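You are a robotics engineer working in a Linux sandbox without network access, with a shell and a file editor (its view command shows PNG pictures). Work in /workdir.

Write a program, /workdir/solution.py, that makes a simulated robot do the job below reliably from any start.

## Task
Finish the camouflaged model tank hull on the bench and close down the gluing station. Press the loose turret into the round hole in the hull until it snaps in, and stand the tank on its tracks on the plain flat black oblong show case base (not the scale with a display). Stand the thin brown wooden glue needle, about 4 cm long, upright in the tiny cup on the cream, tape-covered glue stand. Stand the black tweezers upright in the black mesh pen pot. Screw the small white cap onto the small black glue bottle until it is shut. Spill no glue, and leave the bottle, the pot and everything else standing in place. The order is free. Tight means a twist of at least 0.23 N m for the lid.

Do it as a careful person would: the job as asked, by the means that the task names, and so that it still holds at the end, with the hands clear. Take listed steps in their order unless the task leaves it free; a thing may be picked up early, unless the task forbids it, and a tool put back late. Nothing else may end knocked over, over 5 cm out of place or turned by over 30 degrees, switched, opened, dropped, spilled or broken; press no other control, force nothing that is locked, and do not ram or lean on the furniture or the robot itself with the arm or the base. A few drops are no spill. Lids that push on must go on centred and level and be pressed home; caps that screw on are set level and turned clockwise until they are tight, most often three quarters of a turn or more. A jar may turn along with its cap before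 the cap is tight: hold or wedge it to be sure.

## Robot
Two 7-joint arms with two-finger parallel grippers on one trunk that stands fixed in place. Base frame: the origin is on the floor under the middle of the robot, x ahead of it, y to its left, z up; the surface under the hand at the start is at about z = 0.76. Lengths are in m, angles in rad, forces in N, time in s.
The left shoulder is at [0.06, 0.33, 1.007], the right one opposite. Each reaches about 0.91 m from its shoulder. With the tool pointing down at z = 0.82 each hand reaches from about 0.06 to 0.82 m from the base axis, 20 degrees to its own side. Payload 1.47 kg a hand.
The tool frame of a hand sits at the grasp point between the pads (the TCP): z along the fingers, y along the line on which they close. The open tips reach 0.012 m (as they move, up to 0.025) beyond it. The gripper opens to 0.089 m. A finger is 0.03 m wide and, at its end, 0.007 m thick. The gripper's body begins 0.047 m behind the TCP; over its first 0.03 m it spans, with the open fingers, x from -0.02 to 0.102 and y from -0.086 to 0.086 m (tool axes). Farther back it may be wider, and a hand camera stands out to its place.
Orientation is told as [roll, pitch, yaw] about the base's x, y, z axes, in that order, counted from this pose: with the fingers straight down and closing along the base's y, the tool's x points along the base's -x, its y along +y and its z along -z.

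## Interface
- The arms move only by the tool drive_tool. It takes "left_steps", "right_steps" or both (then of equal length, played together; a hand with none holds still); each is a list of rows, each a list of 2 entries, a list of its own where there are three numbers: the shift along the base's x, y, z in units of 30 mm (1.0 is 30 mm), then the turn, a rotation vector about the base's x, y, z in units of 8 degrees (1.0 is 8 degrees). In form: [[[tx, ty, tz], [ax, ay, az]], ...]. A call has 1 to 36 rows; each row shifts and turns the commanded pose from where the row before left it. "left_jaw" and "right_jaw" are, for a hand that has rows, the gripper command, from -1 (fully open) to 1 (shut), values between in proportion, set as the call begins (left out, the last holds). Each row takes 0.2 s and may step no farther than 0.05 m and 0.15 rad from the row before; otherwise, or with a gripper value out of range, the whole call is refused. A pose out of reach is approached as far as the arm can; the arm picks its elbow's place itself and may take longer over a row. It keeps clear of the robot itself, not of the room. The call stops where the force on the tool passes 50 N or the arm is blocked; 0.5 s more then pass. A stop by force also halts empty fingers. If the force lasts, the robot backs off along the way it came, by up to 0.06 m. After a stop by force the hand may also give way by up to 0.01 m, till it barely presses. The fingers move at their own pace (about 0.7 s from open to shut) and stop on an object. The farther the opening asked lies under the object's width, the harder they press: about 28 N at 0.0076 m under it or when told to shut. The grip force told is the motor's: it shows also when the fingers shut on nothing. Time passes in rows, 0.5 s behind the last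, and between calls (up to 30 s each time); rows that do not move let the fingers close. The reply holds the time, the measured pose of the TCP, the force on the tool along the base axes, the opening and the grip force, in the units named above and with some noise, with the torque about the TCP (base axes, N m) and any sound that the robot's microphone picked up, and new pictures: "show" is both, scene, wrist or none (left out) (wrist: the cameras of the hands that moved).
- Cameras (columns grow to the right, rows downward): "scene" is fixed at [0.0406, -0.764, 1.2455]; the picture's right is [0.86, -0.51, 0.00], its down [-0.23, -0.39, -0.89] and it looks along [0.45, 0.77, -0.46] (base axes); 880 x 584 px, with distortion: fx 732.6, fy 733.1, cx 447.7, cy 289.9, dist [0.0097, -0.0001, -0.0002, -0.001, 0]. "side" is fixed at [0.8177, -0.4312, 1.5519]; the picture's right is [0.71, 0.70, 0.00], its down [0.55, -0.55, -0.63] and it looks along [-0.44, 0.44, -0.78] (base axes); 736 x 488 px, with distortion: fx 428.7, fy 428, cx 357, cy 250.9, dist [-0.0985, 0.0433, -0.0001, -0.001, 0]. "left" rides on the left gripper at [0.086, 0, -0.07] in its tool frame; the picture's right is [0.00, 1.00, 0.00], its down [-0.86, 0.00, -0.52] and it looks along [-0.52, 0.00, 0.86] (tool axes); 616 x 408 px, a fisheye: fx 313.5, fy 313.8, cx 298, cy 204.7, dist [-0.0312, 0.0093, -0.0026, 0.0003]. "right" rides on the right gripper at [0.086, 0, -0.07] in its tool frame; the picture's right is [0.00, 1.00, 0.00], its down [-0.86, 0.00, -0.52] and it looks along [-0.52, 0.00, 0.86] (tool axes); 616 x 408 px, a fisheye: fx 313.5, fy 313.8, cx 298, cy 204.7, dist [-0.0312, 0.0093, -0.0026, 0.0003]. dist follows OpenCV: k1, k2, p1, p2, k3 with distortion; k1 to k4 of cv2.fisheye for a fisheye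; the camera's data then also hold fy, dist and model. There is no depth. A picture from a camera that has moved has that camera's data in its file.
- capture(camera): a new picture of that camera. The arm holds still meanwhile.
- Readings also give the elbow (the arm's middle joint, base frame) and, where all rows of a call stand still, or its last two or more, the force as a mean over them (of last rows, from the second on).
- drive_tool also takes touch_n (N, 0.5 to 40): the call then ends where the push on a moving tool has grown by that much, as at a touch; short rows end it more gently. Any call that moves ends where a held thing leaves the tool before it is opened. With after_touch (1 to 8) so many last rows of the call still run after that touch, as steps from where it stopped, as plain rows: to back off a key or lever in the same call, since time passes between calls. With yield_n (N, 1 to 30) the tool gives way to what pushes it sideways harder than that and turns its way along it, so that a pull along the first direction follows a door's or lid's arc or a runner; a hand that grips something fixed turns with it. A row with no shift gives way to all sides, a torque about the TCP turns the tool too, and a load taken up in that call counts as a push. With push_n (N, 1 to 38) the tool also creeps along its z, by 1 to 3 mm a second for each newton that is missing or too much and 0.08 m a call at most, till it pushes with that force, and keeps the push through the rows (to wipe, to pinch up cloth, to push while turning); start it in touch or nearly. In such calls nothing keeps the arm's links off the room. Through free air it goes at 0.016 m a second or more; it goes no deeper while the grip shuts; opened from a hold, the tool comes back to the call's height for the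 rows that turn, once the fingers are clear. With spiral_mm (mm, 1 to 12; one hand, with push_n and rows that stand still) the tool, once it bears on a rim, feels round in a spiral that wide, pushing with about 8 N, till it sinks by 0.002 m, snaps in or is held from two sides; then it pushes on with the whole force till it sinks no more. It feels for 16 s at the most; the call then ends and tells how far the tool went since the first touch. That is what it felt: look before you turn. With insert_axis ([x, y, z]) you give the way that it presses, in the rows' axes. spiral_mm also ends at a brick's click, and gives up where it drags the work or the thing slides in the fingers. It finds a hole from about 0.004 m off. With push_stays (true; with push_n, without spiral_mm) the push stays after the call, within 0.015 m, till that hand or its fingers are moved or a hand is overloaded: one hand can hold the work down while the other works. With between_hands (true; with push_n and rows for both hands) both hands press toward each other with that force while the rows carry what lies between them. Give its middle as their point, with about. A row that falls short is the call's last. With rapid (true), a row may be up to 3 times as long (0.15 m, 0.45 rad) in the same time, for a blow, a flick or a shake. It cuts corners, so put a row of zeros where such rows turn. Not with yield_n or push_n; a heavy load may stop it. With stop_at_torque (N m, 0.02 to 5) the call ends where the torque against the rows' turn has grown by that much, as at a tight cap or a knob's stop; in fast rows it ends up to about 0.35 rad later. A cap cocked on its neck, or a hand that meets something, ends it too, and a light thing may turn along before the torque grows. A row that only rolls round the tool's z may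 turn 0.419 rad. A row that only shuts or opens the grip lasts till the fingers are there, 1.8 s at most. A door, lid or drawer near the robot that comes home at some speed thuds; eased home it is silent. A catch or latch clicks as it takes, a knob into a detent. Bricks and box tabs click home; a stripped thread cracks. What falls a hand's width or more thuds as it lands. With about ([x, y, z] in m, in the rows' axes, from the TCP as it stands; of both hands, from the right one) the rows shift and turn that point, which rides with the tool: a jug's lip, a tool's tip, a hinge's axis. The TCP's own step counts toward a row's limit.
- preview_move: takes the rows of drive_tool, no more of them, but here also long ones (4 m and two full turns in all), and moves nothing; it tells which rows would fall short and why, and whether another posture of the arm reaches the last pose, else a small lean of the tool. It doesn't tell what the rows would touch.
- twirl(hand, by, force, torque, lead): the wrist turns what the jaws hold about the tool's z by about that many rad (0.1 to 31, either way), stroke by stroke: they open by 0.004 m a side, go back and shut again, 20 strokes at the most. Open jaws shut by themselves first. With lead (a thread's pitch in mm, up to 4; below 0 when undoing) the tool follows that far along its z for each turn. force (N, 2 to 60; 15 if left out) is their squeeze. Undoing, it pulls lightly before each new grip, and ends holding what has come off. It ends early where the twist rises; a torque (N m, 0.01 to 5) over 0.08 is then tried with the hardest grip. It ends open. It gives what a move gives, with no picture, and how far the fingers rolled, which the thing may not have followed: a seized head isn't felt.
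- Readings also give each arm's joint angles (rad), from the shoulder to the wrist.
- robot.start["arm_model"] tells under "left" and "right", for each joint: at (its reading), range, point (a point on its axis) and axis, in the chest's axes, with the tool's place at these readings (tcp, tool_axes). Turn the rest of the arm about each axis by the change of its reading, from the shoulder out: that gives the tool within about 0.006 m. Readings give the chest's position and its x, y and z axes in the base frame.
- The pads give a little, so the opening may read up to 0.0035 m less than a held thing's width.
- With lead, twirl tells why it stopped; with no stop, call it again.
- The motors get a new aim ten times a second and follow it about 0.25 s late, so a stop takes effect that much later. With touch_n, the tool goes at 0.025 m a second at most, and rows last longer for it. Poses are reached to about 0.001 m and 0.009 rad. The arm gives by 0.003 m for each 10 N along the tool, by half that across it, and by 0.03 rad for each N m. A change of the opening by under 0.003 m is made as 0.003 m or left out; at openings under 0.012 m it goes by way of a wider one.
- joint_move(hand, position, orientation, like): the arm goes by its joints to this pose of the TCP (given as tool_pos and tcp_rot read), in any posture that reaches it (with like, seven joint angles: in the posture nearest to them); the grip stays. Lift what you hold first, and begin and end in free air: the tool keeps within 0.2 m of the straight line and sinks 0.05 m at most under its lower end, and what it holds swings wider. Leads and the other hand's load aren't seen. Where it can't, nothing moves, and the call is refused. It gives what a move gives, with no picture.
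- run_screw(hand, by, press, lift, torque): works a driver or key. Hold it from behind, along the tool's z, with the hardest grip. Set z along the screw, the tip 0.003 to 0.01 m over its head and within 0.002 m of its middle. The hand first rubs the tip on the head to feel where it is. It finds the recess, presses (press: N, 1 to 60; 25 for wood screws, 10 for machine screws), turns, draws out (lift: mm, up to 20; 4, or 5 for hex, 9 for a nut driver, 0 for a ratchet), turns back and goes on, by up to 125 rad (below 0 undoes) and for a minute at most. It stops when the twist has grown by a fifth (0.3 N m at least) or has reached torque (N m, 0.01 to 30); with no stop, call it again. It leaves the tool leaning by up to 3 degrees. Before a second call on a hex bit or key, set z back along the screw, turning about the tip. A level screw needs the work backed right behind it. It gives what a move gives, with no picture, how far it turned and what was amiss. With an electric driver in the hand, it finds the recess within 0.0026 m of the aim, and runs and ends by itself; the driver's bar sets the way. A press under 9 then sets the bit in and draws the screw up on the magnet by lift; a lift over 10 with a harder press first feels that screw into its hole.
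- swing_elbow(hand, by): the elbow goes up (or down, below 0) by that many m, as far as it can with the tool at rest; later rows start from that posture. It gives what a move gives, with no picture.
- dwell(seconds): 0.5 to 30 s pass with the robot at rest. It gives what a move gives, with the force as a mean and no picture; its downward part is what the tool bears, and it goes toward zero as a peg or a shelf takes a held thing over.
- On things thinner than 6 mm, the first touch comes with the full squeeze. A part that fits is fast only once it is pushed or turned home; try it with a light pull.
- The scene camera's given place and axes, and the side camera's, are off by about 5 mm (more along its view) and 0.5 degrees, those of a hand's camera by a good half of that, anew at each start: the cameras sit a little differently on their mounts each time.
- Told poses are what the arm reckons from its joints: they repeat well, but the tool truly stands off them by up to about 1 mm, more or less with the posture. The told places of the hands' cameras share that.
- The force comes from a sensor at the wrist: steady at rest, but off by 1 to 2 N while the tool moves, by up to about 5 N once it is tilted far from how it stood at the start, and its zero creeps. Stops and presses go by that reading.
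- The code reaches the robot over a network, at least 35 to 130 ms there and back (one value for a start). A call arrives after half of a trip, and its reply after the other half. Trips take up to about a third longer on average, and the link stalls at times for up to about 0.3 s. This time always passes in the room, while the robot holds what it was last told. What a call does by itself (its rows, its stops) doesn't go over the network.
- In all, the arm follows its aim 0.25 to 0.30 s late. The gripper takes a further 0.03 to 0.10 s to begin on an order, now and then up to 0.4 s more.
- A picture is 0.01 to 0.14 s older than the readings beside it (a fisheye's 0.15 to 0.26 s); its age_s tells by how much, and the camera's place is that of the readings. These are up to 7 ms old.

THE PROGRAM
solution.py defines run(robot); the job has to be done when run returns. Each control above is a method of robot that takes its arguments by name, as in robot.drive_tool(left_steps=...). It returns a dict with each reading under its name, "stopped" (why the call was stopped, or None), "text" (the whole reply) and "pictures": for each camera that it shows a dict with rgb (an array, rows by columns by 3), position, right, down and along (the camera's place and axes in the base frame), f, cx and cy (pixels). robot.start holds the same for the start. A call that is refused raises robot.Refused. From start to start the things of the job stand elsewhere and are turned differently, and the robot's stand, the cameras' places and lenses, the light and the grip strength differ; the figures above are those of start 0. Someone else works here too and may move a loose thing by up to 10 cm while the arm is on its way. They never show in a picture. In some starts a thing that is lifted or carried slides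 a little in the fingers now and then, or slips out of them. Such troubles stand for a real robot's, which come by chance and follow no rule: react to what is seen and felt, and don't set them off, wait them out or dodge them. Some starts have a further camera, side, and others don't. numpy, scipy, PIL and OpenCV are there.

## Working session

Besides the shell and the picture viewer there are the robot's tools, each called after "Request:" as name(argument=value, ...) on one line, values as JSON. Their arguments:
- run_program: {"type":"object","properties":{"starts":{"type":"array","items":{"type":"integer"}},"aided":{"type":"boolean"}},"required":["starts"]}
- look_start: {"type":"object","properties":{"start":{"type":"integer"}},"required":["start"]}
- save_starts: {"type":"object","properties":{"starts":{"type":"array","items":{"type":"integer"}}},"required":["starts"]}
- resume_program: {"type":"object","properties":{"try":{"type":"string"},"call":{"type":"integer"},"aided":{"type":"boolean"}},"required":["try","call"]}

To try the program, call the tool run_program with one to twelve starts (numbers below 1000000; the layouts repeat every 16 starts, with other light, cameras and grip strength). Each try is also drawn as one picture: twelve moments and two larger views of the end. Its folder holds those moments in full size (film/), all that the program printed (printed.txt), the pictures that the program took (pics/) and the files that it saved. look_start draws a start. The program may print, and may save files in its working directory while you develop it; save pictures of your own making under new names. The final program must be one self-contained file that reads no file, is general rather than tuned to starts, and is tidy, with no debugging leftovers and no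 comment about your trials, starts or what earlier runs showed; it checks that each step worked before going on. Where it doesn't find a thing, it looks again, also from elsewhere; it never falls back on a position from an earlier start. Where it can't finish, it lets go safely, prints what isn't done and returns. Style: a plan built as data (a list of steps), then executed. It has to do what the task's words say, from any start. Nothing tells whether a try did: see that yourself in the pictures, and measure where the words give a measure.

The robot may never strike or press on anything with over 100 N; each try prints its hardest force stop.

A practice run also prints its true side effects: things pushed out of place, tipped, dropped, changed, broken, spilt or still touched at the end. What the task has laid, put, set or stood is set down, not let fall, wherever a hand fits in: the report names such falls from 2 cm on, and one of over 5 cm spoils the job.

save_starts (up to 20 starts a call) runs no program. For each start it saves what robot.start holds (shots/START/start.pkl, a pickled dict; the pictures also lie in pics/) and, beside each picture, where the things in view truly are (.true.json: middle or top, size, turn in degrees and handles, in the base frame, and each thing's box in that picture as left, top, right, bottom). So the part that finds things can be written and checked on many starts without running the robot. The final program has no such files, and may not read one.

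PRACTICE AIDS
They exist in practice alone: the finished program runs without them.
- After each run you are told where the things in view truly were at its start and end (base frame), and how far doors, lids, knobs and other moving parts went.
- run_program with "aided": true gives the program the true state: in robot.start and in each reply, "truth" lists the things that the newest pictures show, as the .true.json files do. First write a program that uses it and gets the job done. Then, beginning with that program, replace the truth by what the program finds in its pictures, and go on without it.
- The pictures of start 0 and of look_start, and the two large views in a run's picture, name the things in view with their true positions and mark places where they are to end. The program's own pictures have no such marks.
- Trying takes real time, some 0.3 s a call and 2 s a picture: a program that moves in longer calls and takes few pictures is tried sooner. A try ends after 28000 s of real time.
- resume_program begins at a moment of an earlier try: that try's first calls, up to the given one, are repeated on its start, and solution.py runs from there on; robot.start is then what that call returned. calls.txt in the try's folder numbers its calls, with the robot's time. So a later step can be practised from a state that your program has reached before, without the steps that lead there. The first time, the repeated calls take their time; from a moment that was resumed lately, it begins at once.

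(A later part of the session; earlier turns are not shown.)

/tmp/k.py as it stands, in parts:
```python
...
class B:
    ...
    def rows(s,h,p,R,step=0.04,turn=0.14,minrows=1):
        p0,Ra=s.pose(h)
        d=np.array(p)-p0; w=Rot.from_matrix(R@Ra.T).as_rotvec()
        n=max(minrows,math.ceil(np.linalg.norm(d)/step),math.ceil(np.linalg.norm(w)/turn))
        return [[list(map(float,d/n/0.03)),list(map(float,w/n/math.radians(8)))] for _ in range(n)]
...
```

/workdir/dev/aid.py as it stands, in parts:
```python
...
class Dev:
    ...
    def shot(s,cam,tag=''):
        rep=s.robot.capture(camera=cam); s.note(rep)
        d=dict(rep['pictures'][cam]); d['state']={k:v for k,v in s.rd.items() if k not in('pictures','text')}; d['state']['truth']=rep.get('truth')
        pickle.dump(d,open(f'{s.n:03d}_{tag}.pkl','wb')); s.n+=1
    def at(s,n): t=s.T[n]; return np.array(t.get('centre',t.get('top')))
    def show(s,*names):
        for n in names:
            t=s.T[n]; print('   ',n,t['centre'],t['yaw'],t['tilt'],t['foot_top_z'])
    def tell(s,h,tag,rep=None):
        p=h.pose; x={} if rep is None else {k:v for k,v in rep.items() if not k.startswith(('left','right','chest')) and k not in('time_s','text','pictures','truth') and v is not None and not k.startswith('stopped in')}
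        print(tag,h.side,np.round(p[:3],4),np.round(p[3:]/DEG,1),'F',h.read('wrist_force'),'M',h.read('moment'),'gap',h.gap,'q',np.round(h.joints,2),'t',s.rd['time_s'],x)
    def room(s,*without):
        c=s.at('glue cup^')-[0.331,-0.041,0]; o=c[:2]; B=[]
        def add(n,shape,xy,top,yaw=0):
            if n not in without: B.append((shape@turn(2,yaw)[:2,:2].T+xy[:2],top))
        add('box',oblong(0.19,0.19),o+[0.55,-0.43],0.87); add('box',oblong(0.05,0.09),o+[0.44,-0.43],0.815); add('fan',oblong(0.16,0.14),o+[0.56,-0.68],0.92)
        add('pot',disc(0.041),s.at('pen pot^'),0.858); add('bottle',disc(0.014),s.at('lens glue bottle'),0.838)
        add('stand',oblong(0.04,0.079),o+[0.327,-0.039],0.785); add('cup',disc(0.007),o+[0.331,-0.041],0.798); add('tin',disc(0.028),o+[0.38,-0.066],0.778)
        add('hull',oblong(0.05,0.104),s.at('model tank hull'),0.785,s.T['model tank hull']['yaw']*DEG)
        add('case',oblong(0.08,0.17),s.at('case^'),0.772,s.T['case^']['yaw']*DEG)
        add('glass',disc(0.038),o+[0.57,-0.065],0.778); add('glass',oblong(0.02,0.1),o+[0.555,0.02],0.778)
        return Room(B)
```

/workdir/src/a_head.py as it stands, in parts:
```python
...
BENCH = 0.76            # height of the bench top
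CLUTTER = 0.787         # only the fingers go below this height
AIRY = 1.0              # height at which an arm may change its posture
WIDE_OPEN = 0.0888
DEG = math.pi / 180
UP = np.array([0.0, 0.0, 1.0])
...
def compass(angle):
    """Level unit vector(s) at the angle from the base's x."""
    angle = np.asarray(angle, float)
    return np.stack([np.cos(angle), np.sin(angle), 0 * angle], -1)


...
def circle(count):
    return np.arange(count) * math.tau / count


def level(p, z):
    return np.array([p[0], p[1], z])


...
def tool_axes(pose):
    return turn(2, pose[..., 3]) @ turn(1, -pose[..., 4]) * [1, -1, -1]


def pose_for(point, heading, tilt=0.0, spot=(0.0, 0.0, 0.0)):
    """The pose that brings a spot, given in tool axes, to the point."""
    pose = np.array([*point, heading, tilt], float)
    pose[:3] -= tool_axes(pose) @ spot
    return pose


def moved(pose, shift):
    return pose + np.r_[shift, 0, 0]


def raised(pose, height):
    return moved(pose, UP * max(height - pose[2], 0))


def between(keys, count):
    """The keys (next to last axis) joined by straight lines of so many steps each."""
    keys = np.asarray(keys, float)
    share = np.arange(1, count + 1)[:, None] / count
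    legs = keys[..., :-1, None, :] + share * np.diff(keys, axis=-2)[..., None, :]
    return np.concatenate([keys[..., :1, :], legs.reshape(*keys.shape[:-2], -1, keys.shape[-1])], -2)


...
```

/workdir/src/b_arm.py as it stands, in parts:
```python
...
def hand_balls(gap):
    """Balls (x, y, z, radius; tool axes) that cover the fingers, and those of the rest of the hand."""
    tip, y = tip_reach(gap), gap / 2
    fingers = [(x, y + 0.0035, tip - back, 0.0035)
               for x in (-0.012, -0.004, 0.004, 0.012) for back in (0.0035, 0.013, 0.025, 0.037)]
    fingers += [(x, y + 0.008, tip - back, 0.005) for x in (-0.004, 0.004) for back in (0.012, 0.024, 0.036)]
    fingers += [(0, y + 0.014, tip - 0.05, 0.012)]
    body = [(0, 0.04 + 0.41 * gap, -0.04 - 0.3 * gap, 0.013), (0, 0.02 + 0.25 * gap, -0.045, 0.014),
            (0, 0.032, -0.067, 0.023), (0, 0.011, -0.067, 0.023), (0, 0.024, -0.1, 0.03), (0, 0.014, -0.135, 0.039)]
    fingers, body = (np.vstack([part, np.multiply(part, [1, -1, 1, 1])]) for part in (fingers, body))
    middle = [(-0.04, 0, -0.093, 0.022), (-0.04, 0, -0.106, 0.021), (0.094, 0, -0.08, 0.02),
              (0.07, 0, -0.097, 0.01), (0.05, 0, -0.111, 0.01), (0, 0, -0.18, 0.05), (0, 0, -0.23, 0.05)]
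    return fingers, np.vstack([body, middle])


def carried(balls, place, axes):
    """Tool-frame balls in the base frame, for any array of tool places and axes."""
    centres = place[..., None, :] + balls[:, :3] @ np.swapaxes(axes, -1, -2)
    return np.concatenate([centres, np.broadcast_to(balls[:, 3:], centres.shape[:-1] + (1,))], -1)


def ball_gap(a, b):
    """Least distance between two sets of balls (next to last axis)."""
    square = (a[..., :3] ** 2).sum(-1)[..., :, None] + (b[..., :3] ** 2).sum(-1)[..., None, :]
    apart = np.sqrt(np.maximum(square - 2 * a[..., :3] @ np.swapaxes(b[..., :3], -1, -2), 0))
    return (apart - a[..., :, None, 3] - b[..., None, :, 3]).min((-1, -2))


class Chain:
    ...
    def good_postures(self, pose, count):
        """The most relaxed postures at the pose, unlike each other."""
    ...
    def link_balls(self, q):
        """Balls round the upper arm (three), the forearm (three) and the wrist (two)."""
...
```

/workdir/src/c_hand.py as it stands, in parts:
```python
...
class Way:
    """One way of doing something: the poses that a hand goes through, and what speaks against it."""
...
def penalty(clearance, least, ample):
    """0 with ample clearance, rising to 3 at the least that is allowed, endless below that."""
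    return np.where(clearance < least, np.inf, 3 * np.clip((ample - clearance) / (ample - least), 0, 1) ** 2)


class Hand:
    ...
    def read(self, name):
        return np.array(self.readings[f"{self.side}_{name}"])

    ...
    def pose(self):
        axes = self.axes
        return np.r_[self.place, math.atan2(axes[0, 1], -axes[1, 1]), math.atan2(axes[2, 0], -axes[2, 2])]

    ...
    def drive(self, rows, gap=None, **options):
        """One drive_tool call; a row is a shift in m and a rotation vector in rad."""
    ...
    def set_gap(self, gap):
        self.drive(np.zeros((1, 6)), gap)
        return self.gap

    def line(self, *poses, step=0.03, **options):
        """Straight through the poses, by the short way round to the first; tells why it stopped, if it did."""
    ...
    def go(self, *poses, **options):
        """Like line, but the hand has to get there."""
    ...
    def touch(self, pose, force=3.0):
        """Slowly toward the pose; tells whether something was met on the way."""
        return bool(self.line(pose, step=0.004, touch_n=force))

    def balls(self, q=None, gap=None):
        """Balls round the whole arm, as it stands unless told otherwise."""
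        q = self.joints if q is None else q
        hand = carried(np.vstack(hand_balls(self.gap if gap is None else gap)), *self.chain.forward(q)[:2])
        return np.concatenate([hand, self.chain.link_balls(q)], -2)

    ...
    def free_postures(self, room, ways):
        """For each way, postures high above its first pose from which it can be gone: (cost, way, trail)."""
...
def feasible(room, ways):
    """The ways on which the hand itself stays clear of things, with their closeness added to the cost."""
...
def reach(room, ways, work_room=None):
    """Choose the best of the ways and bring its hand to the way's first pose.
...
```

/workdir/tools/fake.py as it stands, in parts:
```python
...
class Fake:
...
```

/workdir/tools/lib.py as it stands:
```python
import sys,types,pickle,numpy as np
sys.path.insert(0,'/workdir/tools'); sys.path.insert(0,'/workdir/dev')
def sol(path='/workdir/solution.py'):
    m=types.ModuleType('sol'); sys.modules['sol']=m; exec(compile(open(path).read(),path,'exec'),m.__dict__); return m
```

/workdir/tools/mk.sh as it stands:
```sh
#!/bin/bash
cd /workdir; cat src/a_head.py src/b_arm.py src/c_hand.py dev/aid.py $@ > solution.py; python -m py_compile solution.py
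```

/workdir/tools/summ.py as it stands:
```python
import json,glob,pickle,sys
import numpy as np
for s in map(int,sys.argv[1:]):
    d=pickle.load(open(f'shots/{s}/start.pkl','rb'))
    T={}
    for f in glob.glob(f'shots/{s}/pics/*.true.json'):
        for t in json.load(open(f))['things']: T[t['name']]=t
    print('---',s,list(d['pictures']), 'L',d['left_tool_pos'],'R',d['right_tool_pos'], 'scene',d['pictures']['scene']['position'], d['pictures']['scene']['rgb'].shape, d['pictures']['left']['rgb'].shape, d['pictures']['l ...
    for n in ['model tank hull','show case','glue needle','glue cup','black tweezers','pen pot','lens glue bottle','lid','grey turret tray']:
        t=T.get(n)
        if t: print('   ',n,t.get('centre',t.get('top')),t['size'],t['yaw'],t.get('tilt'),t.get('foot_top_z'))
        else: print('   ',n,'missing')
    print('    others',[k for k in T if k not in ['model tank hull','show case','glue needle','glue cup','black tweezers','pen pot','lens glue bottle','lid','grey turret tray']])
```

```bash
cd /workdir; cat > dev/e16.py <<'E'
def preview(h,poses):
    place,axes=h.place,h.axes; rows=[]
    for p in poses:
        rows.append([((p[:3]-place)/0.03).tolist(),(Rotation.from_matrix(tool_axes(p)@axes.T).as_rotvec()/8/DEG).tolist()]); place,axes=p[:3],tool_axes(p)
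    return h.robot.preview_move(**{h.side+'_steps':rows})['text']
def run(robot):
    import re
    d=Dev(robot); L,R=d.L,d.R; room=d.room(); B=np.array([0.5,0.0,0.12]); out=[]
    for h in (L,R): reach(room,[Way(h,[h.rest],WIDE_OPEN)])
    R.set_gap(0.03); L.set_gap(0.027)
    for ht in (62,75,-40):
        hp=pose_for(B+[0,0,0.785],-90*DEG,ht*DEG,[0,0,0.012])
        reach(room,[Way(L,[hp],0.027)]); d.tell(L,'holder')
        reach(room,[Way(R,[np.array([0.5,-0.2,1.05,90*DEG,0.5])],0.03)]); d.tell(R,'turner')
        for tt,th in ((80,90),(60,90),(45,90),(30,90),(0,90),(80,45),(60,45),(45,45),(80,0),(60,0),(0,-90),(-20,-90),(-30,-90),(-45,-90),(-30,-45),(-45,-45),(-45,0)):
            tp=pose_for(B+[0,0,0.828],th*DEG,tt*DEG,[0,0,0.018]); z=tool_axes(tp)[:,2]
            back=np.linspace(0.15,-0.015,34); poses=[moved(tp,-z*b) for b in back]
            via=(R.pose+poses[0])/2+[0,-0.05,0.05,0,0]
            t=preview(R,[via]+poses); m=re.search(r'row (\d+)',t)
            if not m: i=33
            else: i=int(m.group(1))-2
            a=carried(np.vstack(hand_balls(0.03)),poses[max(i,0)][:3],tool_axes(tp)); b=L.balls()
            print(ht,tt,th,'back %.3f'%back[max(i,0)],'all %.3f'%ball_gap(a,b),'body-body %.3f'%ball_gap(a[46:],b[46:]),'fing-fing %.3f'%ball_gap(a[:46],b[:46]),'fing-body %.3f %.3f'%(ball_gap(a[:46],b[46:]),ball_gap(a[46:],b[:46])),t[:110].replace('\n',' '))
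E
tools/mk.sh dev/e16.py; python -c "
import sys; sys.path.insert(0,'tools')
from lib import *
S=sol(); print([len(x) for x in S.hand_balls(0.03)])"; python tools/summ.py 0 1 2 3 4 5 6 7 8 9 10 11 12 13 14 15 | egrep -- '---|bottle|pen pot|glue cup' | cut -c1-60 | paste - - - - | sed -e 's/\[.scene.*L \[[^\t]*//' | cut -c1-220
```

```text
[46, 19]
--- 0 	    glue cup [0.331, -0.041, 0.779] [0.01, 0.01] -90.0 None 	    pen pot [0.62, -0.237, 0.764] [0.055, 0.055] 113.0 None 	    lens glue bottle [0.664, -0.089, 0.796] [0.027, 0.027, 0
--- 1 	    glue cup [0.331, -0.091, 0.779] [0.01, 0.01] -90.0 None 	    pen pot [0.638, -0.321, 0.764] [0.055, 0.055] 98.0 None 	    lens glue bottle [0.622, -0.211, 0.796] [0.027, 0.027, 0
--- 2 	    glue cup [0.381, -0.041, 0.779] [0.01, 0.01] -90.0 None 	    pen pot [0.607, -0.259, 0.764] [0.055, 0.055] 80.0 None 	    lens glue bottle [0.489, 0.08, 0.796] [0.027, 0.027, 0.0
--- 3 	    glue cup [0.331, -0.041, 0.779] [0.01, 0.01] -90.0 None 	    pen pot [0.651, -0.196, 0.764] [0.055, 0.055] -66.0 None	    lens glue bottle [0.438, -0.199, 0.796] [0.027, 0.027, 0
--- 4 	    glue cup [0.381, -0.041, 0.779] [0.01, 0.01] -90.0 None 	    pen pot [0.637, -0.195, 0.764] [0.055, 0.055] -162.0 Non	    lens glue bottle [0.544, -0.172, 0.796] [0.027, 0.027, 0
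--- 5 	    glue cup [0.381, 0.009, 0.779] [0.01, 0.01] -90.0 None N	    pen pot [0.637, -0.186, 0.764] [0.055, 0.055] 156.0 None	    lens glue bottle [0.479, -0.094, 0.796] [0.027, 0.027, 0
--- 6 	    glue cup [0.381, 0.009, 0.779] [0.01, 0.01] -90.0 None N	    pen pot [0.687, -0.173, 0.764] [0.055, 0.055] 41.0 None 	    lens glue bottle [0.41, -0.243, 0.796] [0.027, 0.027, 0.
--- 7 	    glue cup [0.331, -0.041, 0.779] [0.01, 0.01] -90.0 None 	    pen pot [0.626, -0.185, 0.809] [0.08, 0.08, 0.098] -172.	    lens glue bottle [0.454, -0.16, 0.796] [0.027, 0.027, 0.
--- 8 	    glue cup [0.381, -0.041, 0.779] [0.01, 0.01] -90.0 None 	    pen pot [0.682, -0.25, 0.809] [0.08, 0.08, 0.098] -135.0	    lens glue bottle [0.539, -0.264, 0.796] [0.027, 0.027, 0
--- 9 	    glue cup [0.381, -0.041, 0.779] [0.01, 0.01] -90.0 None 	    pen pot [0.696, -0.252, 0.764] [0.055, 0.055] -102.0 Non	    lens glue bottle [0.555, -0.163, 0.796] [0.027, 0.027, 0
--- 10 	    glue cup [0.331, 0.009, 0.779] [0.01, 0.01] -90.0 None N	    pen pot [0.654, -0.178, 0.764] [0.055, 0.055] -148.0 Non	    lens glue bottle [0.528, -0.121, 0.796] [0.027, 0.027, 0
--- 11 	    glue cup [0.331, -0.041, 0.779] [0.01, 0.01] -90.0 None 	    pen pot [0.637, -0.231, 0.809] [0.08, 0.08, 0.098] 59.0 	    lens glue bottle [0.25, -0.127, 0.796] [0.027, 0.027, 0.
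--- 12 	    glue cup [0.331, -0.041, 0.779] [0.01, 0.01] -90.0 None 	    pen pot [0.636, -0.247, 0.764] [0.055, 0.055] -118.0 Non	    lens glue bottle [0.615, -0.161, 0.796] [0.027, 0.027, 0
--- 13 	    glue cup [0.331, 0.009, 0.779] [0.01, 0.01] -90.0 None N	    pen pot [0.635, -0.199, 0.764] [0.055, 0.055] 160.0 None	    lens glue bottle [0.513, -0.223, 0.796] [0.027, 0.027, 0
--- 14 	    glue cup [0.331, 0.009, 0.779] [0.01, 0.01] -90.0 None N	    pen pot [0.583, -0.211, 0.764] [0.055, 0.055] 180.0 None	    lens glue bottle [0.413, -0.244, 0.796] [0.027, 0.027, 0
--- 15 	    glue cup [0.331, -0.041, 0.779] [0.01, 0.01] -90.0 None 	    pen pot [0.552, -0.252, 0.809] [0.08, 0.08, 0.098] 14.0 	    lens glue bottle [0.396, -0.309, 0.796] [0.027, 0.027, 0
```

Request:
run_program(starts=[0], aided=true)

```text
start 0: the program crashed; ended at 34 s after 47 calls; force stops 0; side effects: none; picture: runs/025_start0/film.png
truly, at the start (base frame, m): model tank hull middle [0.368, 0.074, 0.771], turned -106.0 degrees; case top [0.316, 0.19, 0.772], turned -86.0 degrees; glue needle middle [0.273, 0.125, 0.762], turned -90.0 degrees; glue cup top [0.331, -0.041, 0.779], turned -90.0 degrees; black tweezers middle [0.264, -0.289, 0.764], turned -65.0 degrees; pen pot top [0.62, -0.237, 0.764], turned 113.0 degrees; lens glue bottle middle [0.664, -0.089, 0.796], turned 116.0 degrees; curing box power switch middle [0.495, -0.365, 0.866], turned to 8.0 degrees (shut 8.0, open -8.0); show case middle [0.316, 0.19, 0.766], turned -86.0 degrees; lid middle [0.48, -0.22, 0.768], turned -90.0 degrees; used foil sheet middle [0.36, -0.212, 0.76], its own corners [[0.309, -0.193, 0.76], [0.323, -0.251, 0.76], [0.41, -0.231, 0.76], [0.397, -0.172, 0.76]], 100%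 lying open; holographic foil sheet middle [0.345, -0.141, 0.76], its own corners [[0.282, -0.115, 0.76], [0.299, -0.192, 0.765], [0.408, -0.168, 0.76], [0.391, -0.09, 0.76]], 100% lying open; clear backing film middle [0.288, -0.196, 0.76], its own corners [[0.271, -0.174, 0.76], [0.284, -0.223, 0.76], [0.305, -0.217, 0.76], [0.292, -0.169, 0.76]], 100% lying open; dusting brush middle [0.462, 0.345, 0.765], turned -86.0 degrees; curing box start button middle [0.495, -0.49, 0.867], slid to -0.0 (shut 0.0, open 0.004); grey turret tray middle [0.585, 0.215, 0.768], turned -90.0 degrees
truly, at the end (base frame, m): model tank hull middle [0.368, 0.074, 0.771], turned -106.0 degrees; case top [0.316, 0.19, 0.772], turned -86.0 degrees; glue needle middle [0.273, 0.125, 0.762], turned -90.0 degrees; glue cup top [0.331, -0.041, 0.779], turned -90.0 degrees; black tweezers middle [0.264, -0.289, 0.764], turned -65.0 degrees; pen pot top [0.62, -0.237, 0.764], turned 113.0 degrees; lens glue bottle middle [0.664, -0.089, 0.796], turned 116.0 degrees; foil offcut middle [0.458, 0.001, 0.76], its own corners [[0.43, 0.041, 0.76], [0.439, -0.043, 0.76], [0.483, -0.039, 0.76], [0.485, 0.047, 0.76]], 100% lying open; magnifying glass middle [0.56, -0.025, 0.769], turned -78.0 degrees; foil snippet middle [0.416, 0.008, 0.76], its own corners [[0.408, 0.017, 0.76], [0.406, 0.001, 0.76], [0.424, -0.001, 0.76], [0.426, 0.015, 0.76]], 100% lying open; foil snippet middle [0.415, -0.012, 0.76], its own corners [[0.405, -0.008, 0.76], [0.407, -0.02, 0.76], [0.425, -0.016, 0.76], [0.423, -0.004, 0.76]], 100% lying open; model road wheel middle [0.396, -0.058, 0.766], turned 87.0 degrees; model road wheel middle [0.376, -0.027, 0.762], turned -69.0 degrees; model stowage box middle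 [0.383, -0.06, 0.766], turned 5.0 degrees; model hatch middle [0.377, -0.051, 0.765], turned 40.0 degrees; small parts tin middle [0.38, -0.066, 0.769], turned -90.0 degrees
truly, parts that move: curing box power switch turns from 8 (shut) to -8 (open) degrees: 8 at the start, 8 to 8 on the way, 8 at the end; curing box start button slides from 0 (shut) to 4 (open) mm: -0 at the start, -0 to -0 on the way, -0 at the end; black tweezers leaf turns from 0 (shut) to 2 (open) degrees: -0 at the start, -0 to -0 on the way, -0 at the end; curing box drawer slides from 0 (shut) to 150 (open) mm: 0 at the start, 0 to 0 on the way, 0 at the end
7 0.04] gap 0.0296 q [ 0.8  -0.17 -0.7   2.03  0.41  1.22 -1.59] t 32.0 {}
75 80 90 back -0.015 all 0.004 body-body 0.080 fing-fing 0.004 fing-body 0.024 0.038 every row is in reach
75 60 90 back -0.015 all 0.002 body-body 0.063 fing-fing 0.002 fing-body 0.027 0.048 every row is in reach
75 45 90 back -0.015 all 0.001 body-body 0.038 fing-fing 0.001 fing-body 0.024 0.054 every row is in reach
75 30 90 back -0.015 all 0.003 body-body 0.013 fing-fing 0.003 fing-body 0.023 0.059 every row is in reach
75 0 90 back -0.015 all -0.008 body-body -0.008 fing-fing 0.003 fing-body 0.027 0.059 every row is in reach
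75 80 45 back -0.015 all 0.008 body-body 0.045 fing-fing 0.008 fing-body 0.024 0.037 every row is in reach
75 60 45 back -0.015 all 0.005 body-body 0.051 fing-fing 0.005 fing-body 0.023 0.046 every row is in reach
75 45 45 back -0.015 all 0.002 body-body 0.040 fing-fing 0.002 fing-body 0.023 0.051 every row is in reach
75 80 0 back -0.015 all 0.003 body-body 0.008 fing-fing 0.003 fing-body 0.016 0.021 every row is in reach
75 60 0 back -0.015 all 0.002 body-body 0.020 fing-fing 0.002 fing-body 0.023 0.034 every row is in reach
75 0 -90 back -0.015 all -0.007 body-body -0.007 fing-fing 0.003 fing-body 0.027 0.059 every row is in reach
75 -20 -90 back -0.015 all 0.003 body-body 0.026 fing-fing 0.003 fing-body 0.023 0.060 every row is in reach
75 -30 -90 back -0.015 all 0.003 body-body 0.042 fing-fing 0.003 fing-body 0.023 0.059 every row is in reach
75 -45 -90 back -0.015 all 0.001 body-body 0.065 fing-fing 0.001 fing-body 0.024 0.054 every row is in reach
75 -30 -45 back -0.015 all 0.001 body-body 0.039 fing-fing 0.001 fing-body 0.023 0.054 every row is in reach
75 -45 -45 back -0.015 all 0.002 body-body 0.054 fing-fing 0.002 fing-body 0.023 0.051 every row is in reach
75 -45 0 back 0.150 all 0.090 body-body 0.140 fing-fing 0.140 fing-body 0.090 0.196 right hand would fall short: row 2, 3, 4, 5, 6, 7, 8, 9, 10, 11, 12, 13, 14, 15, 16, 17, 18, 19, 20, 21, 22, 2
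Traceback (most recent call last):
  File "solution.py", line 533, in run
    reach(room,[Way(L,[hp],0.027)]); d.tell(L,'holder')
    ~~~~~^^^^^^^^^^^^^^^^^^^^^^^^^^
  File "solution.py", line 479, in reach
    raise Setback("no arm can get there")
<run_path>.Setback: no arm can get there
```

```bash
cd /workdir; head -22 runs/025_start0/printed.txt | cut -c1-200
```

```text
holder left [0.5002 0.0107 0.9108] [-89.9  61.9] F [-0.4 -0.9  1. ] M [0.2  0.   0.05] gap 0.0268 q [ 0.4   0.24 -0.09  2.18  1.46  1.02 -2.31] t 22.9 {}
turner right [ 0.4996 -0.2001  1.0492] [89.9 28.7] F [ 0.4 -0.7  0.4] M [0.06 0.06 0.03] gap 0.0296 q [ 0.8  -0.17 -0.7   2.03  0.42  1.22 -1.6 ] t 27.6 {}
62 80 90 back -0.015 all -0.001 body-body 0.065 fing-fing -0.001 fing-body 0.017 0.039 every row is in reach
62 60 90 back -0.015 all -0.001 body-body 0.033 fing-fing -0.001 fing-body 0.017 0.050 every row is in reach
62 45 90 back -0.015 all -0.002 body-body 0.011 fing-fing -0.002 fing-body 0.015 0.055 every row is in reach
62 30 90 back -0.015 all -0.005 body-body -0.005 fing-fing 0.001 fing-body 0.015 0.057 every row is in reach
62 0 90 back -0.015 all -0.005 body-body -0.005 fing-fing -0.002 fing-body 0.022 0.054 every row is in reach
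62 80 45 back -0.015 all 0.004 body-body 0.035 fing-fing 0.004 fing-body 0.015 0.036 every row is in reach
62 60 45 back -0.015 all 0.001 body-body 0.029 fing-fing 0.001 fing-body 0.015 0.042 every row is in reach
62 45 45 back -0.015 all -0.000 body-body 0.012 fing-fing -0.000 fing-body 0.015 0.046 every row is in reach
62 80 0 back -0.015 all -0.006 body-body -0.006 fing-fing -0.000 fing-body 0.004 0.013 every row is in reach
62 60 0 back -0.015 all 0.001 body-body 0.002 fing-fing 0.001 fing-body 0.011 0.025 every row is in reach
62 0 -90 back -0.015 all -0.029 body-body -0.029 fing-fing -0.002 fing-body 0.022 0.054 every row is in reach
62 -20 -90 back -0.015 all -0.004 body-body -0.004 fing-fing 0.001 fing-body 0.016 0.056 every row is in reach
62 -30 -90 back -0.015 all 0.001 body-body 0.012 fing-fing 0.001 fing-body 0.015 0.057 every row is in reach
62 -45 -90 back -0.015 all -0.002 body-body 0.035 fing-fing -0.002 fing-body 0.015 0.055 every row is in reach
62 -30 -45 back -0.015 all -0.002 body-body 0.009 fing-fing -0.002 fing-body 0.015 0.048 every row is in reach
62 -45 -45 back -0.015 all 0.000 body-body 0.030 fing-fing 0.000 fing-body 0.015 0.046 every row is in reach
62 -45 0 back 0.150 all 0.078 body-body 0.131 fing-fing 0.132 fing-body 0.078 0.189 right hand would fall short: row 2, 3, 4, 5, 6, 7, 8, 9, 10, 11, 12, 13, 14, 15, 16, 17, 18, 19, 20, 21, 22, 2
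holder left [0.5003 0.0119 0.908 ] [-89.9  75.2] F [-0.5 -1.1  0.9] M [0.18 0.   0.05] gap 0.0268 q [ 0.31  0.34 -0.08  2.19  1.63  1.25 -2.51] t 30.8 {}
turner right [ 0.499  -0.1996  1.0495] [89.9 28.7] F [ 0.6 -0.4  0.2] M [0.03 0.07 0.04] gap 0.0296 q [ 0.8  -0.17 -0.7   2.03  0.41  1.22 -1.59] t 32.0 {}
75 80 90 back -0.015 all 0.004 body-body 0.080 fing-fing 0.004 fing-body 0.024 0.038 every row is in reach
```

```bash
cd /workdir; cat > dev/e17.py <<'E'
def run(robot):
    d=Dev(robot); L,R=d.L,d.R; room=d.room()
    for h in (L,R): reach(room,[Way(h,[h.rest],WIDE_OPEN)])
    L.set_gap(0.012)
    for hd,tilts in ((-90,(60,66,72,78,84,90)),(90,(-30,-38,-45,-55))):
        reach(room,[Way(L,[np.array([0.475,-0.14,0.9,hd*DEG,tilts[0]*DEG]),np.array([0.475,-0.14,0.88,hd*DEG,tilts[-1]*DEG])],0.012)])
        for t in tilts:
            p=np.array([0.475,-0.14,0.86,hd*DEG,t*DEG]); L.go(raised(L.pose,0.86),p)
            f,b=(carried(x,p[:3],tool_axes(p)) for x in hand_balls(0.012)); zf,zb=(p[2]+BENCH-(x[:,2]-x[:,3]).min() for x in (f,b))
            p[2]=max(zf,zb)+0.008; L.go(p); m0=L.read('moment'); f0=L.read('wrist_force'); p[2]=0.77; r=L.touch(p,5); d.tell(L,f'{t} fingers {zf:.4f} body {zb:.4f} {r}')
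            lk=L.chain.link_balls(L.joints); print('     links',(lk[:,2]-lk[:,3]).round(3)[3:],'dM',L.read('moment')-m0,'dF',L.read('wrist_force')-f0)
        L.go(raised(L.pose,0.9))
E
tools/mk.sh dev/e17.py
```

```text
(no output)
```

Request:
run_program(starts=[0], aided=true)

```text
start 0: the program ran to its end; ended at 77 s after 45 calls; force stops 0; side effects: none; picture: runs/026_start0/film.png
truly, at the start (base frame, m): model tank hull middle [0.368, 0.074, 0.771], turned -106.0 degrees; case top [0.316, 0.19, 0.772], turned -86.0 degrees; glue needle middle [0.273, 0.125, 0.762], turned -90.0 degrees; glue cup top [0.331, -0.041, 0.779], turned -90.0 degrees; black tweezers middle [0.264, -0.289, 0.764], turned -65.0 degrees; pen pot top [0.62, -0.237, 0.764], turned 113.0 degrees; lens glue bottle middle [0.664, -0.089, 0.796], turned 116.0 degrees; curing box power switch middle [0.495, -0.365, 0.866], turned to 8.0 degrees (shut 8.0, open -8.0); show case middle [0.316, 0.19, 0.766], turned -86.0 degrees; lid middle [0.48, -0.22, 0.768], turned -90.0 degrees; used foil sheet middle [0.36, -0.212, 0.76], its own corners [[0.309, -0.193, 0.76], [0.323, -0.251, 0.76], [0.41, -0.231, 0.76], [0.397, -0.172, 0.76]], 100% lying open; holographic foil sheet middle [0.345, -0.141, 0.76], its own corners [[0.282, -0.115, 0.76], [0.299, -0.192, 0.765], [0.408, -0.168, 0.76], [0.391, -0.09, 0.76]], 100% lying open; clear backing film middle [0.288, -0.196, 0.76], its own corners [[0.271, -0.174, 0.76], [0.284, -0.223, 0.76], [0.305, -0.217, 0.76], [0.292, -0.169, 0.76]], 100% lying open; dusting brush middle [0.462, 0.345, 0.765], turned -86.0 degrees; curing box start button middle [0.495, -0.49, 0.867], slid to -0.0 (shut 0.0, open 0.004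); grey turret tray middle [0.585, 0.215, 0.768], turned -90.0 degrees
truly, at the end (base frame, m): model tank hull middle [0.368, 0.074, 0.771], turned -106.0 degrees; case top [0.316, 0.19, 0.772], turned -86.0 degrees; glue needle middle [0.273, 0.125, 0.762], turned -90.0 degrees; glue cup top [0.331, -0.041, 0.779], turned -90.0 degrees; black tweezers middle [0.264, -0.289, 0.764], turned -65.0 degrees; pen pot top [0.62, -0.237, 0.764], turned 113.0 degrees; lens glue bottle middle [0.664, -0.089, 0.796], turned 116.0 degrees; lid middle [0.48, -0.22, 0.768], turned -90.0 degrees; model road wheel middle [0.384, -0.08, 0.766], turned 83.0 degrees; model road wheel middle [0.396, -0.058, 0.766], turned 87.0 degrees; small parts tin middle [0.38, -0.066, 0.769], turned -90.0 degrees; model stowage box middle [0.383, -0.06, 0.766], turned 5.0 degrees; magnifying glass middle [0.56, -0.025, 0.769], turned -78.0 degrees; model hatch middle [0.374, -0.061, 0.765], turned 7.0 degrees; model hatch middle [0.377, -0.051, 0.765], turned 40.0 degrees; holographic foil sheet middle [0.345, -0.141, 0.76], its own corners [[0.282, -0.115, 0.76], [0.299, -0.192, 0.765], [0.408, -0.168, 0.76], [0.391, -0.09, 0.76]], 100% lying open
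truly, parts that move: curing box power switch turns from 8 (shut) to -8 (open) degrees: 8 at the start, 8 to 8 on the way, 8 at the end; curing box start button slides from 0 (shut) to 4 (open) mm: -0 at the start, -0 to -0 on the way, -0 at the end; black tweezers leaf turns from 0 (shut) to 2 (open) degrees: -0 at the start, -0 to -0 on the way, -0 at the end; curing box drawer slides from 0 (shut) to 150 (open) mm: 0 at the start, 0 to 0 on the way, 0 at the end
[1.084 1.029 0.957 0.892 0.858] dM [-0.03 -0.02  0.05] dF [-0.5  0.1  0.4]
66 fingers 0.7832 body 0.7807 True left [ 0.4755 -0.1395  0.7837] [-90.1  66. ] F [-0.5 -0.7  1.6] M [0.21 0.   0.05] gap 0.0116 q [ 1.35  0.91 -0.84  1.99  2.22  1.36 -2.38] t 30.3 {}
     links [1.075 1.017 0.942 0.874 0.834] dM [0.01 0.   0.02] dF [-0.2  0.2  0.6]
72 fingers 0.7816 body 0.7913 True left [ 0.4746 -0.1409  0.7867] [-89.8  71.8] F [-0.4 -1.5  1.3] M [0.25 0.   0.05] gap 0.0116 q [ 1.29  0.92 -0.79  2.    2.28  1.45 -2.44] t 34.6 {}
     links [1.068 1.007 0.929 0.859 0.814] dM [ 0.1   0.01 -0.05] dF [ 0.4 -0.1  0.8]
78 fingers 0.7797 body 0.8018 True left [ 0.4746 -0.14    0.7972] [-89.9  78.3] F [-0.6 -1.3  1.2] M [ 0.21 -0.01  0.07] gap 0.0116 q [ 1.24  0.93 -0.75  2.01  2.33  1.56 -2.5 ] t 38.9 {}
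     links [1.061 0.999 0.918 0.846 0.797] dM [ 0.07  0.   -0.01] dF [ 0.  -0.2  0.5]
84 fingers 0.7777 body 0.8121 True left [ 0.476  -0.1377  0.8062] [-89.8  84.2] F [-0.6 -1.3  1. ] M [0.16 0.01 0.07] gap 0.0116 q [ 1.18  0.94 -0.71  2.01  2.38  1.66 -2.53] t 43.0 {}
     links [1.053 0.99  0.907 0.833 0.781] dM [-0.02  0.    0.03] dF [-0.2  0.1  0. ]
90 fingers 0.7755 body 0.8220 True left [ 0.4757 -0.1422  0.8167] [-90.1  90.8] F [-0.2 -1.3  1.2] M [0.19 0.01 0.01] gap 0.0116 q [ 1.12  0.96 -0.65  1.99  2.42  1.75 -2.57] t 47.0 {}
     links [1.044 0.978 0.893 0.817 0.763] dM [ 0.05  0.   -0.02] dF [0.2 0.1 0.3]
-30 fingers 0.7881 body 0.7577 True left [ 0.4759 -0.1393  0.7886] [ 89.9 -29.9] F [-0.1 -0.4  1.1] M [0.13 0.   0.  ] gap 0.0116 q [ 1.18  0.66 -0.46  1.82  1.22  0.65  1.43] t 62.5 {}
     links [1.148 1.091 1.016 0.948 0.953] dM [ 0.04  0.   -0.01] dF [0.  0.1 0.7]
-38 fingers 0.7879 body 0.7748 True left [ 0.4753 -0.1412  0.7885] [ 89.9 -38. ] F [-0.2 -0.6  0.7] M [0.13 0.   0.02] gap 0.0116 q [ 1.11  0.64 -0.4   1.86  1.44  0.66  1.2 ] t 66.8 {}
     links [1.148 1.088 1.01  0.94  0.933] dM [0.   0.02 0.  ] dF [0.1 0.2 0.2]
-45 fingers 0.7872 body 0.7899 True left [ 0.4733 -0.1401  0.7879] [ 90.1 -45.1] F [ 0.  -0.9  1. ] M [0.15 0.   0.02] gap 0.0116 q [ 1.04  0.63 -0.35  1.9   1.63  0.7   1.  ] t 71.2 {}
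     links [1.146 1.084 1.003 0.931 0.912] dM [0.03 0.02 0.  ] dF [0.4 0.1 0.7]
-55 fingers 0.7857 body 0.8111 True left [ 0.4756 -0.1416  0.8012] [ 90.1 -55.2] F [-0.6 -1.1  0.7] M [ 0.17 -0.03  0.07] gap 0.0116 q [ 0.97  0.62 -0.32  1.93  1.81  0.84  0.81] t 75.8 {}
     links [1.145 1.081 0.999 0.925 0.892] dM [0.01 0.   0.02] dF [-0.2  0.2  0.4]
```

```bash
cd /workdir; python - <<'E'
s=open('src/b_arm.py').read()
old=s[s.index("    middle = ["):s.index("    return fingers, np.vstack([body, middle])")]
new='''    middle = [(-0.037, 0, -0.099, 0.022), (-0.036, 0, -0.112, 0.021), (-0.015, 0, -0.08, 0.022), (0.09, 0, -0.08, 0.019),
              (0.07, 0, -0.097, 0.01), (0.05, 0, -0.111, 0.01), (0, 0, -0.18, 0.05), (0, 0, -0.23, 0.05)]
'''
open('src/b_arm.py','w').write(s.replace(old,new))
s=open('src/a_head.py').read().replace("CLUTTER = 0.787 ","CLUTTER = 0.779 ")
open('src/a_head.py','w').write(s)
E
cat > dev/e18.py <<'E'
def corner(tilt): return np.array([-0.0148*np.sign(tilt),0,0.0252])
def nip(axis,z,heading,tilt,beyond=0.004):
    return pose_for(level(axis,z)+compass(heading)*beyond*np.sign(tilt),heading,tilt,corner(tilt))
def hb(pose,gap): return carried(np.vstack(hand_balls(gap)),pose[...,:3],tool_axes(pose))
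def pairs(d,axis):
    room=d.room('bottle'); out=[]
    holds=feasible(room,[Way(h,[moved(p,UP*0.07),p],0.042) for h in (d.L,d.R) for a in circle(24) for t in (65*DEG,58*DEG) for p in [nip(axis,0.774,a,t)]])
    turns=[]
    for h in (d.L,d.R):
        for a in circle(24):
            for t in np.array([-45,-35,-28,42,52,62])*DEG:
                hd=a+(t<0)*math.pi; p,q=nip(axis,0.818,hd+0.35,t),nip(axis,0.818,hd-0.35,t)
                turns.append(Way(h,[moved(p,-tool_axes(p)[:,2]*0.05),p,q],0.028))
    turns=feasible(room,turns); print(len(holds),len(turns))
    def best(ways):
        r={}
        for h in (d.L,d.R):
            for c,w,tr in h.free_postures(room,[w for w in ways if w.hand is h]):
                if id(w) not in r or c<r[id(w)][0]: r[id(w)]=(c,w,tr)
        return list(r.values())
    holds,turns=best(holds),best(turns); print(len(holds),len(turns))
    for c,w,tr in holds:
        a=hb(w.poses[-1],0.027); la=w.hand.chain.link_balls(tr[-1])
        for c2,w2,tr2 in turns:
            if w2.hand is w.hand: continue
            b=hb(between(w2.poses[1:],2),0.028); lb=w2.hand.chain.link_balls(tr2[[-15,-1]])
            ff=ball_gap(a[:46],b[:,:46]).min(); bb=min(ball_gap(a[46:],b).min(),ball_gap(a,b[:,46:]).min()); ll=min(ball_gap(la,lb).min(),ball_gap(la,b).min(),ball_gap(a,lb).min())
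            k=c+c2+penalty(ff,0,0.004)+penalty(bb,0.004,0.03)+penalty(ll,0.04,0.08)
            if np.isfinite(k): out.append((float(k),w,w2,ff,bb,ll))
    out.sort(key=lambda x:x[0])
    for k,w,w2,ff,bb,ll in out[:3]: print(round(k,2),w.hand.side,np.round(w.poses[1][3:]/DEG),w2.hand.side,np.round(w2.poses[1][3:]/DEG),np.round([ff,bb,ll],3))
    return out
def run(robot):
    d=Dev(robot); h=d.R
    for g in (d.L,d.R): reach(d.room(),[Way(g,[g.rest],WIDE_OPEN)])
    c=d.at('glue cup^')+[0.149,-0.179,0]; B=d.at('lens glue bottle')
    p=pose_for(level(c,0.789),math.pi*0.5,0)
    w=reach(d.room(),[Way(h,[moved(p,UP*0.1)],0.035)]); h.set_gap(0.035); d.shot(h.side,'pre'); p[:2]=d.at('lid')[:2]
    h.go(moved(p,UP*0.1),p); h.set_gap(0); d.tell(h,'shut')
    q=pose_for(level(B,0.866),math.pi*0.5,0); h.go(raised(p,0.9),raised(q,0.9),q); d.shot(h.side,'above'); d.show('lid')
    h.touch(moved(q,-UP*0.02),4); d.tell(h,'down')
    rep=h.drive([[0,0,0,0,0,-0.2]]*17,push_n=20); d.tell(h,'turned',rep); d.shot(h.side,'turned'); d.show('lid','lens glue bottle')
    h.set_gap(0.035); h.go(raised(h.pose,0.92)); reach(d.room(),[Way(h,[h.rest],WIDE_OPEN)])
    t0=time.process_time(); _,w,w2,*_=pairs(d,B)[0]; print('plan',time.process_time()-t0)
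    H,T=w.hand,w2.hand
    H.set_gap(0.042); T.set_gap(0.028)
    reach(d.room(),[w],d.room('bottle')); H.go(w.poses[1]); H.set_gap(0); d.tell(H,'hold'); d.shot(H.side,'hold'); d.show('lid','lens glue bottle')
    reach(d.room(),[Way(T,w2.poses[:1],0.028)],d.room('bottle')); d.tell(T,'pre')
    for i in range(5):
        T.line(w2.poses[1]); d.tell(T,'at',T.readings); T.set_gap(0); d.tell(T,'grip'); d.tell(H,'    ')
        rep=T.drive([[0,0,0,0,0,-0.035]]*20,about=(level(B,0.828)-T.place).tolist(),stop_at_torque=0.3); T.aim=None; d.tell(T,'turn',rep); d.tell(H,'    '); d.shot(T.side,'turn'); d.show('lid','lens glue bottle')
        T.set_gap(0.028)
        if rep['stopped']: break
    d.shot('scene','two'); d.shot('side','two')
E
tools/mk.sh dev/e18.py; cat > /tmp/t.py <<'E'
import sys,time; sys.path.insert(0,'tools')
from lib import *
from fake import Fake
S=sol()
for s in range(16):
    f=Fake(S.__dict__,s,False); d=S.Dev(f)
    for g in (d.L,d.R): f.q[g.side]=g.chain.good_postures(g.rest,1)[0]
    d.rd.update(f.rep()); t=time.time(); print('---',s); S.pairs(d,d.at('lens glue bottle')); print(time.time()-t)
E
python - <<'E'
s=open('/workdir/dev/aid.py').read()
s=s.replace("s.at('pen pot^')","s.at('pen pot^' if 'pen pot^' in s.T else 'pen pot')").replace("s.at('case^'),0.772,s.T['case^']['yaw']","s.at(cs),0.772,s.T[cs]['yaw']").replace("; B=[]","; B=[]; cs='case^' if 'case^' in s.T else 'show case'")
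open('/workdir/dev/aid.py','w').write(s)
E
tools/mk.sh dev/e18.py; python /tmp/t.py
```

```text
--- 0
76 234
34 89
2.82 left [285.  58.] right [65. 42.] [0.002 0.014 0.081]
2.85 left [300.  58.] right [80. 42.] [0.002 0.014 0.076]
2.89 left [285.  65.] right [80. 42.] [0.005 0.021 0.121]
2.8246257305145264
--- 1
56 216
34 96
3.13 left [315.  58.] right [95. 42.] [0.002 0.014 0.123]
3.14 left [330.  58.] right [110.  42.] [0.002 0.014 0.123]
3.14 left [345.  58.] right [110.  42.] [0.005 0.007 0.111]
3.1293749809265137
--- 2
88 288
56 197
2.33 right [90. 58.] left [290.  62.] [0.001 0.02  0.149]
2.39 left [270.  58.] right [110.  62.] [0.001 0.02  0.148]
2.42 left [255.  58.] right [95. 62.] [0.001 0.02  0.148]
7.580197334289551
--- 3
62 264
51 184
2.59 left [345.  58.] right [125.  42.] [0.002 0.014 0.106]
2.6 left [330.  58.] right [110.  42.] [0.002 0.014 0.104]
2.61 left [255.  65.] right [80. 52.] [0.004 0.025 0.148]
6.692744970321655
--- 4
48 196
41 143
2.73 left [270.  58.] right [50. 42.] [0.002 0.014 0.099]
2.73 left [255.  65.] right [35. 52.] [0.004 0.022 0.114]
2.74 left [270.  65.] right [50. 52.] [0.004 0.022 0.114]
4.477628231048584
--- 5
68 270
50 192
2.41 right [75. 58.] left [275.  62.] [0.001 0.02  0.144]
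2.47 left [255.  65.] right [110.  52.] [0.004 0.025 0.15 ]
2.47 left [255.  65.] right [95. 52.] [0.006 0.025 0.149]
4.959929704666138
--- 6
72 232
50 158
2.47 left [270.  65.] right [110.  52.] [0.006 0.025 0.146]
2.48 left [255.  65.] right [110.  52.] [0.004 0.025 0.152]
2.51 right [75. 58.] left [275.  62.] [0.001 0.02  0.143]
4.717612266540527
--- 7
64 256
54 186
2.45 left [255.  65.] right [95. 52.] [0.006 0.025 0.15 ]
2.46 left [255.  65.] right [110.  52.] [0.004 0.025 0.151]
2.51 left [240.  65.] right [95. 52.] [0.004 0.025 0.155]
4.8140623569488525
--- 8
36 144
35 97
3.15 left [ 0. 65.] right [440. -45.] [0.004 0.022 0.071]
3.77 left [345.  58.] right [440. -45.] [0.005 0.006 0.062]
4.08 left [240.  65.] right [230. -28.] [0.004 0.015 0.129]
2.5929267406463623
--- 9
60 248
41 152
2.57 left [270.  65.] right [95. 52.] [0.004 0.025 0.15 ]
2.61 left [270.  65.] right [110.  52.] [0.006 0.025 0.152]
2.61 left [255.  65.] right [95. 52.] [0.006 0.025 0.157]
3.726531744003296
--- 10
56 210
44 153
2.53 left [270.  65.] right [110.  52.] [0.006 0.025 0.149]
2.53 left [285.  65.] right [110.  52.] [0.004 0.025 0.144]
2.55 left [270.  65.] right [95. 52.] [0.004 0.025 0.147]
3.8684234619140625
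--- 11
88 288
55 210
2.33 left [345.  58.] right [185.  62.] [0.001 0.02  0.145]
2.36 left [ 0. 58.] right [200.  62.] [0.001 0.02  0.094]
2.38 left [330.  58.] right [170.  62.] [0.001 0.02  0.144]
5.83797550201416
--- 12
52 198
33 99
3.66 left [255.  65.] right [245. -35.] [0.004 0.018 0.131]
3.73 left [255.  65.] right [230. -35.] [0.005 0.017 0.119]
3.77 left [270.  65.] right [245. -35.] [0.005 0.017 0.117]
2.3980517387390137
--- 13
24 94
24 85
5.25 left [330.  58.] right [110.  42.] [0.002 0.014 0.103]
5.3 left [270.  65.] right [110.  42.] [0.006 0.022 0.127]
5.31 left [285.  65.] right [110.  42.] [0.004 0.021 0.122]
1.831364393234253
--- 14
52 166
39 123
3.04 left [240.  58.] right [365.  42.] [0.005 0.007 0.078]
3.45 left [240.  58.] right [545. -45.] [0.005 0.006 0.079]
3.59 left [270.  58.] right [50. 42.] [0.002 0.014 0.074]
3.5117881298065186
--- 15
48 172
30 109
3.36 left [270.  65.] right [245. -45.] [0.005 0.022 0.123]
3.37 left [255.  65.] right [245. -45.] [0.005 0.022 0.138]
3.42 left [240.  65.] right [245. -45.] [0.004 0.022 0.154]
2.965492010116577
```

Request:
run_program(starts=[0], aided=true)

```text
start 0: the program crashed; ended at 27 s after 11 calls; force stops 0; side effects: glue bottle/cap is still touched; picture: runs/027_start0/film.png
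truly, at the start (base frame, m): model tank hull middle [0.368, 0.074, 0.771], turned -106.0 degrees; case top [0.316, 0.19, 0.772], turned -86.0 degrees; glue needle middle [0.273, 0.125, 0.762], turned -90.0 degrees; glue cup top [0.331, -0.041, 0.779], turned -90.0 degrees; black tweezers middle [0.264, -0.289, 0.764], turned -65.0 degrees; pen pot top [0.62, -0.237, 0.764], turned 113.0 degrees; lens glue bottle middle [0.664, -0.089, 0.796], turned 116.0 degrees; curing box power switch middle [0.495, -0.365, 0.866], turned to 8.0 degrees (shut 8.0, open -8.0); show case middle [0.316, 0.19, 0.766], turned -86.0 degrees; lid middle [0.48, -0.22, 0.768], turned -90.0 degrees; used foil sheet middle [0.36, -0.212, 0.76], its own corners [[0.309, -0.193, 0.76], [0.323, -0.251, 0.76], [0.41, -0.231, 0.76], [0.397, -0.172, 0.76]], 100% lying open; holographic foil sheet middle [0.345, -0.141, 0.76], its own corners [[0.282, -0.115, 0.76], [0.299, -0.192, 0.765], [0.408, -0.168, 0.76], [0.391, -0.09, 0.76]], 100% lying open; clear backing film middle [0.288, -0.196, 0.76], its own corners [[0.271, -0.174, 0.76], [0.284, -0.223, 0.76], [0.305, -0.217, 0.76], [0.292, -0.169, 0.76]], 100% lying open; dusting brush middle [0.462, 0.345, 0.765], turned -86.0 degrees; curing box start button middle [0.495, -0.49, 0.867], slid to -0.0 (shut 0.0, open 0.004); grey turret tray middle [0.585, 0.215, 0.768], turned -90.0 degrees
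truly, at the end (base frame, m): model tank hull middle [0.368, 0.074, 0.771], turned -106.0 degrees; case top [0.316, 0.19, 0.772], turned -86.0 degrees; glue needle middle [0.273, 0.125, 0.762], turned -90.0 degrees; glue cup top [0.331, -0.041, 0.779], turned -90.0 degrees; black tweezers middle [0.264, -0.289, 0.764], turned -65.0 degrees; pen pot top [0.62, -0.237, 0.764], turned 113.0 degrees; lens glue bottle middle [0.664, -0.089, 0.796], turned 116.0 degrees; lid middle [0.664, -0.088, 0.841], turned -90.0 degrees; magnifying glass middle [0.56, -0.025, 0.769], turned -78.0 degrees; pen pot middle [0.62, -0.237, 0.809], turned 113.0 degrees; foil offcut middle [0.458, 0.001, 0.76], its own corners [[0.43, 0.041, 0.76], [0.439, -0.043, 0.76], [0.483, -0.039, 0.76], [0.485, 0.047, 0.76]], 100% lying open; foil snippet middle [0.415, -0.012, 0.76], its own corners [[0.405, -0.008, 0.76], [0.407, -0.02, 0.76], [0.425, -0.016, 0.76], [0.423, -0.004, 0.76]], 100% lying open; foil snippet middle [0.416, 0.008, 0.76], its own corners [[0.408, 0.017, 0.76], [0.406, 0.001, 0.76], [0.424, -0.001, 0.76], [0.426, 0.015, 0.76]], 100% lying open; model road wheel middle [0.396, -0.058, 0.766], turned 87.0 degrees; model road wheel middle [0.384, -0.08, 0.766], turned 83.0 degrees; model stowage box middle [0.384, -0.069, 0.766], turned 85.0 degrees
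truly, parts that move: curing box power switch turns from 8 (shut) to -8 (open) degrees: 8 at the start, 8 to 8 on the way, 8 at the end; curing box start button slides from 0 (shut) to 4 (open) mm: -0 at the start, -0 to -0 on the way, -0 at the end; black tweezers leaf turns from 0 (shut) to 2 (open) degrees: -0 at the start, -0 to -0 on the way, -0 at the end; curing box drawer slides from 0 (shut) to 150 (open) mm: 0 at the start, 0 to 0 on the way, 0 at the end
shut right [ 0.4801 -0.2208  0.7891] [89.6 -0.2] F [-0.1  0.   0. ] M [-0.01 -0.01  0.  ] gap 0.0172 q [ 0.55  0.21 -0.29  2.37  0.11  0.58 -1.39] t 22.0 {}
    lid [0.664, -0.088, 0.845] -90.0 0 [0.837, 0.853]
down right [ 0.6642 -0.0888  0.862 ] [89.6 -0.1] F [-0.4  0.3  0.2] M [-0.07 -0.04  0.  ] gap 0.0172 q [ 0.54  0.74 -0.23  1.3   0.17  1.12 -1.27] t 26.8 {}
Traceback (most recent call last):
  File "solution.py", line 562, in run
    rep=h.drive([[0,0,0,0,0,-0.2]]*17,push_n=20); d.tell(h,'turned',rep); d.shot(h.side,'turned'); d.show('lid','lens glue bottle')
  File "solution.py", line 318, in drive
    options[f"{self.side}_steps"] = [[(row[:3] / 0.03).tolist(), (row[3:] / (8 * DEG)).tolist()] for row in rows]
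                                       ~~~~~~~~^~~~~~
TypeError: unsupported operand type(s) for /: 'list' and 'float'
```

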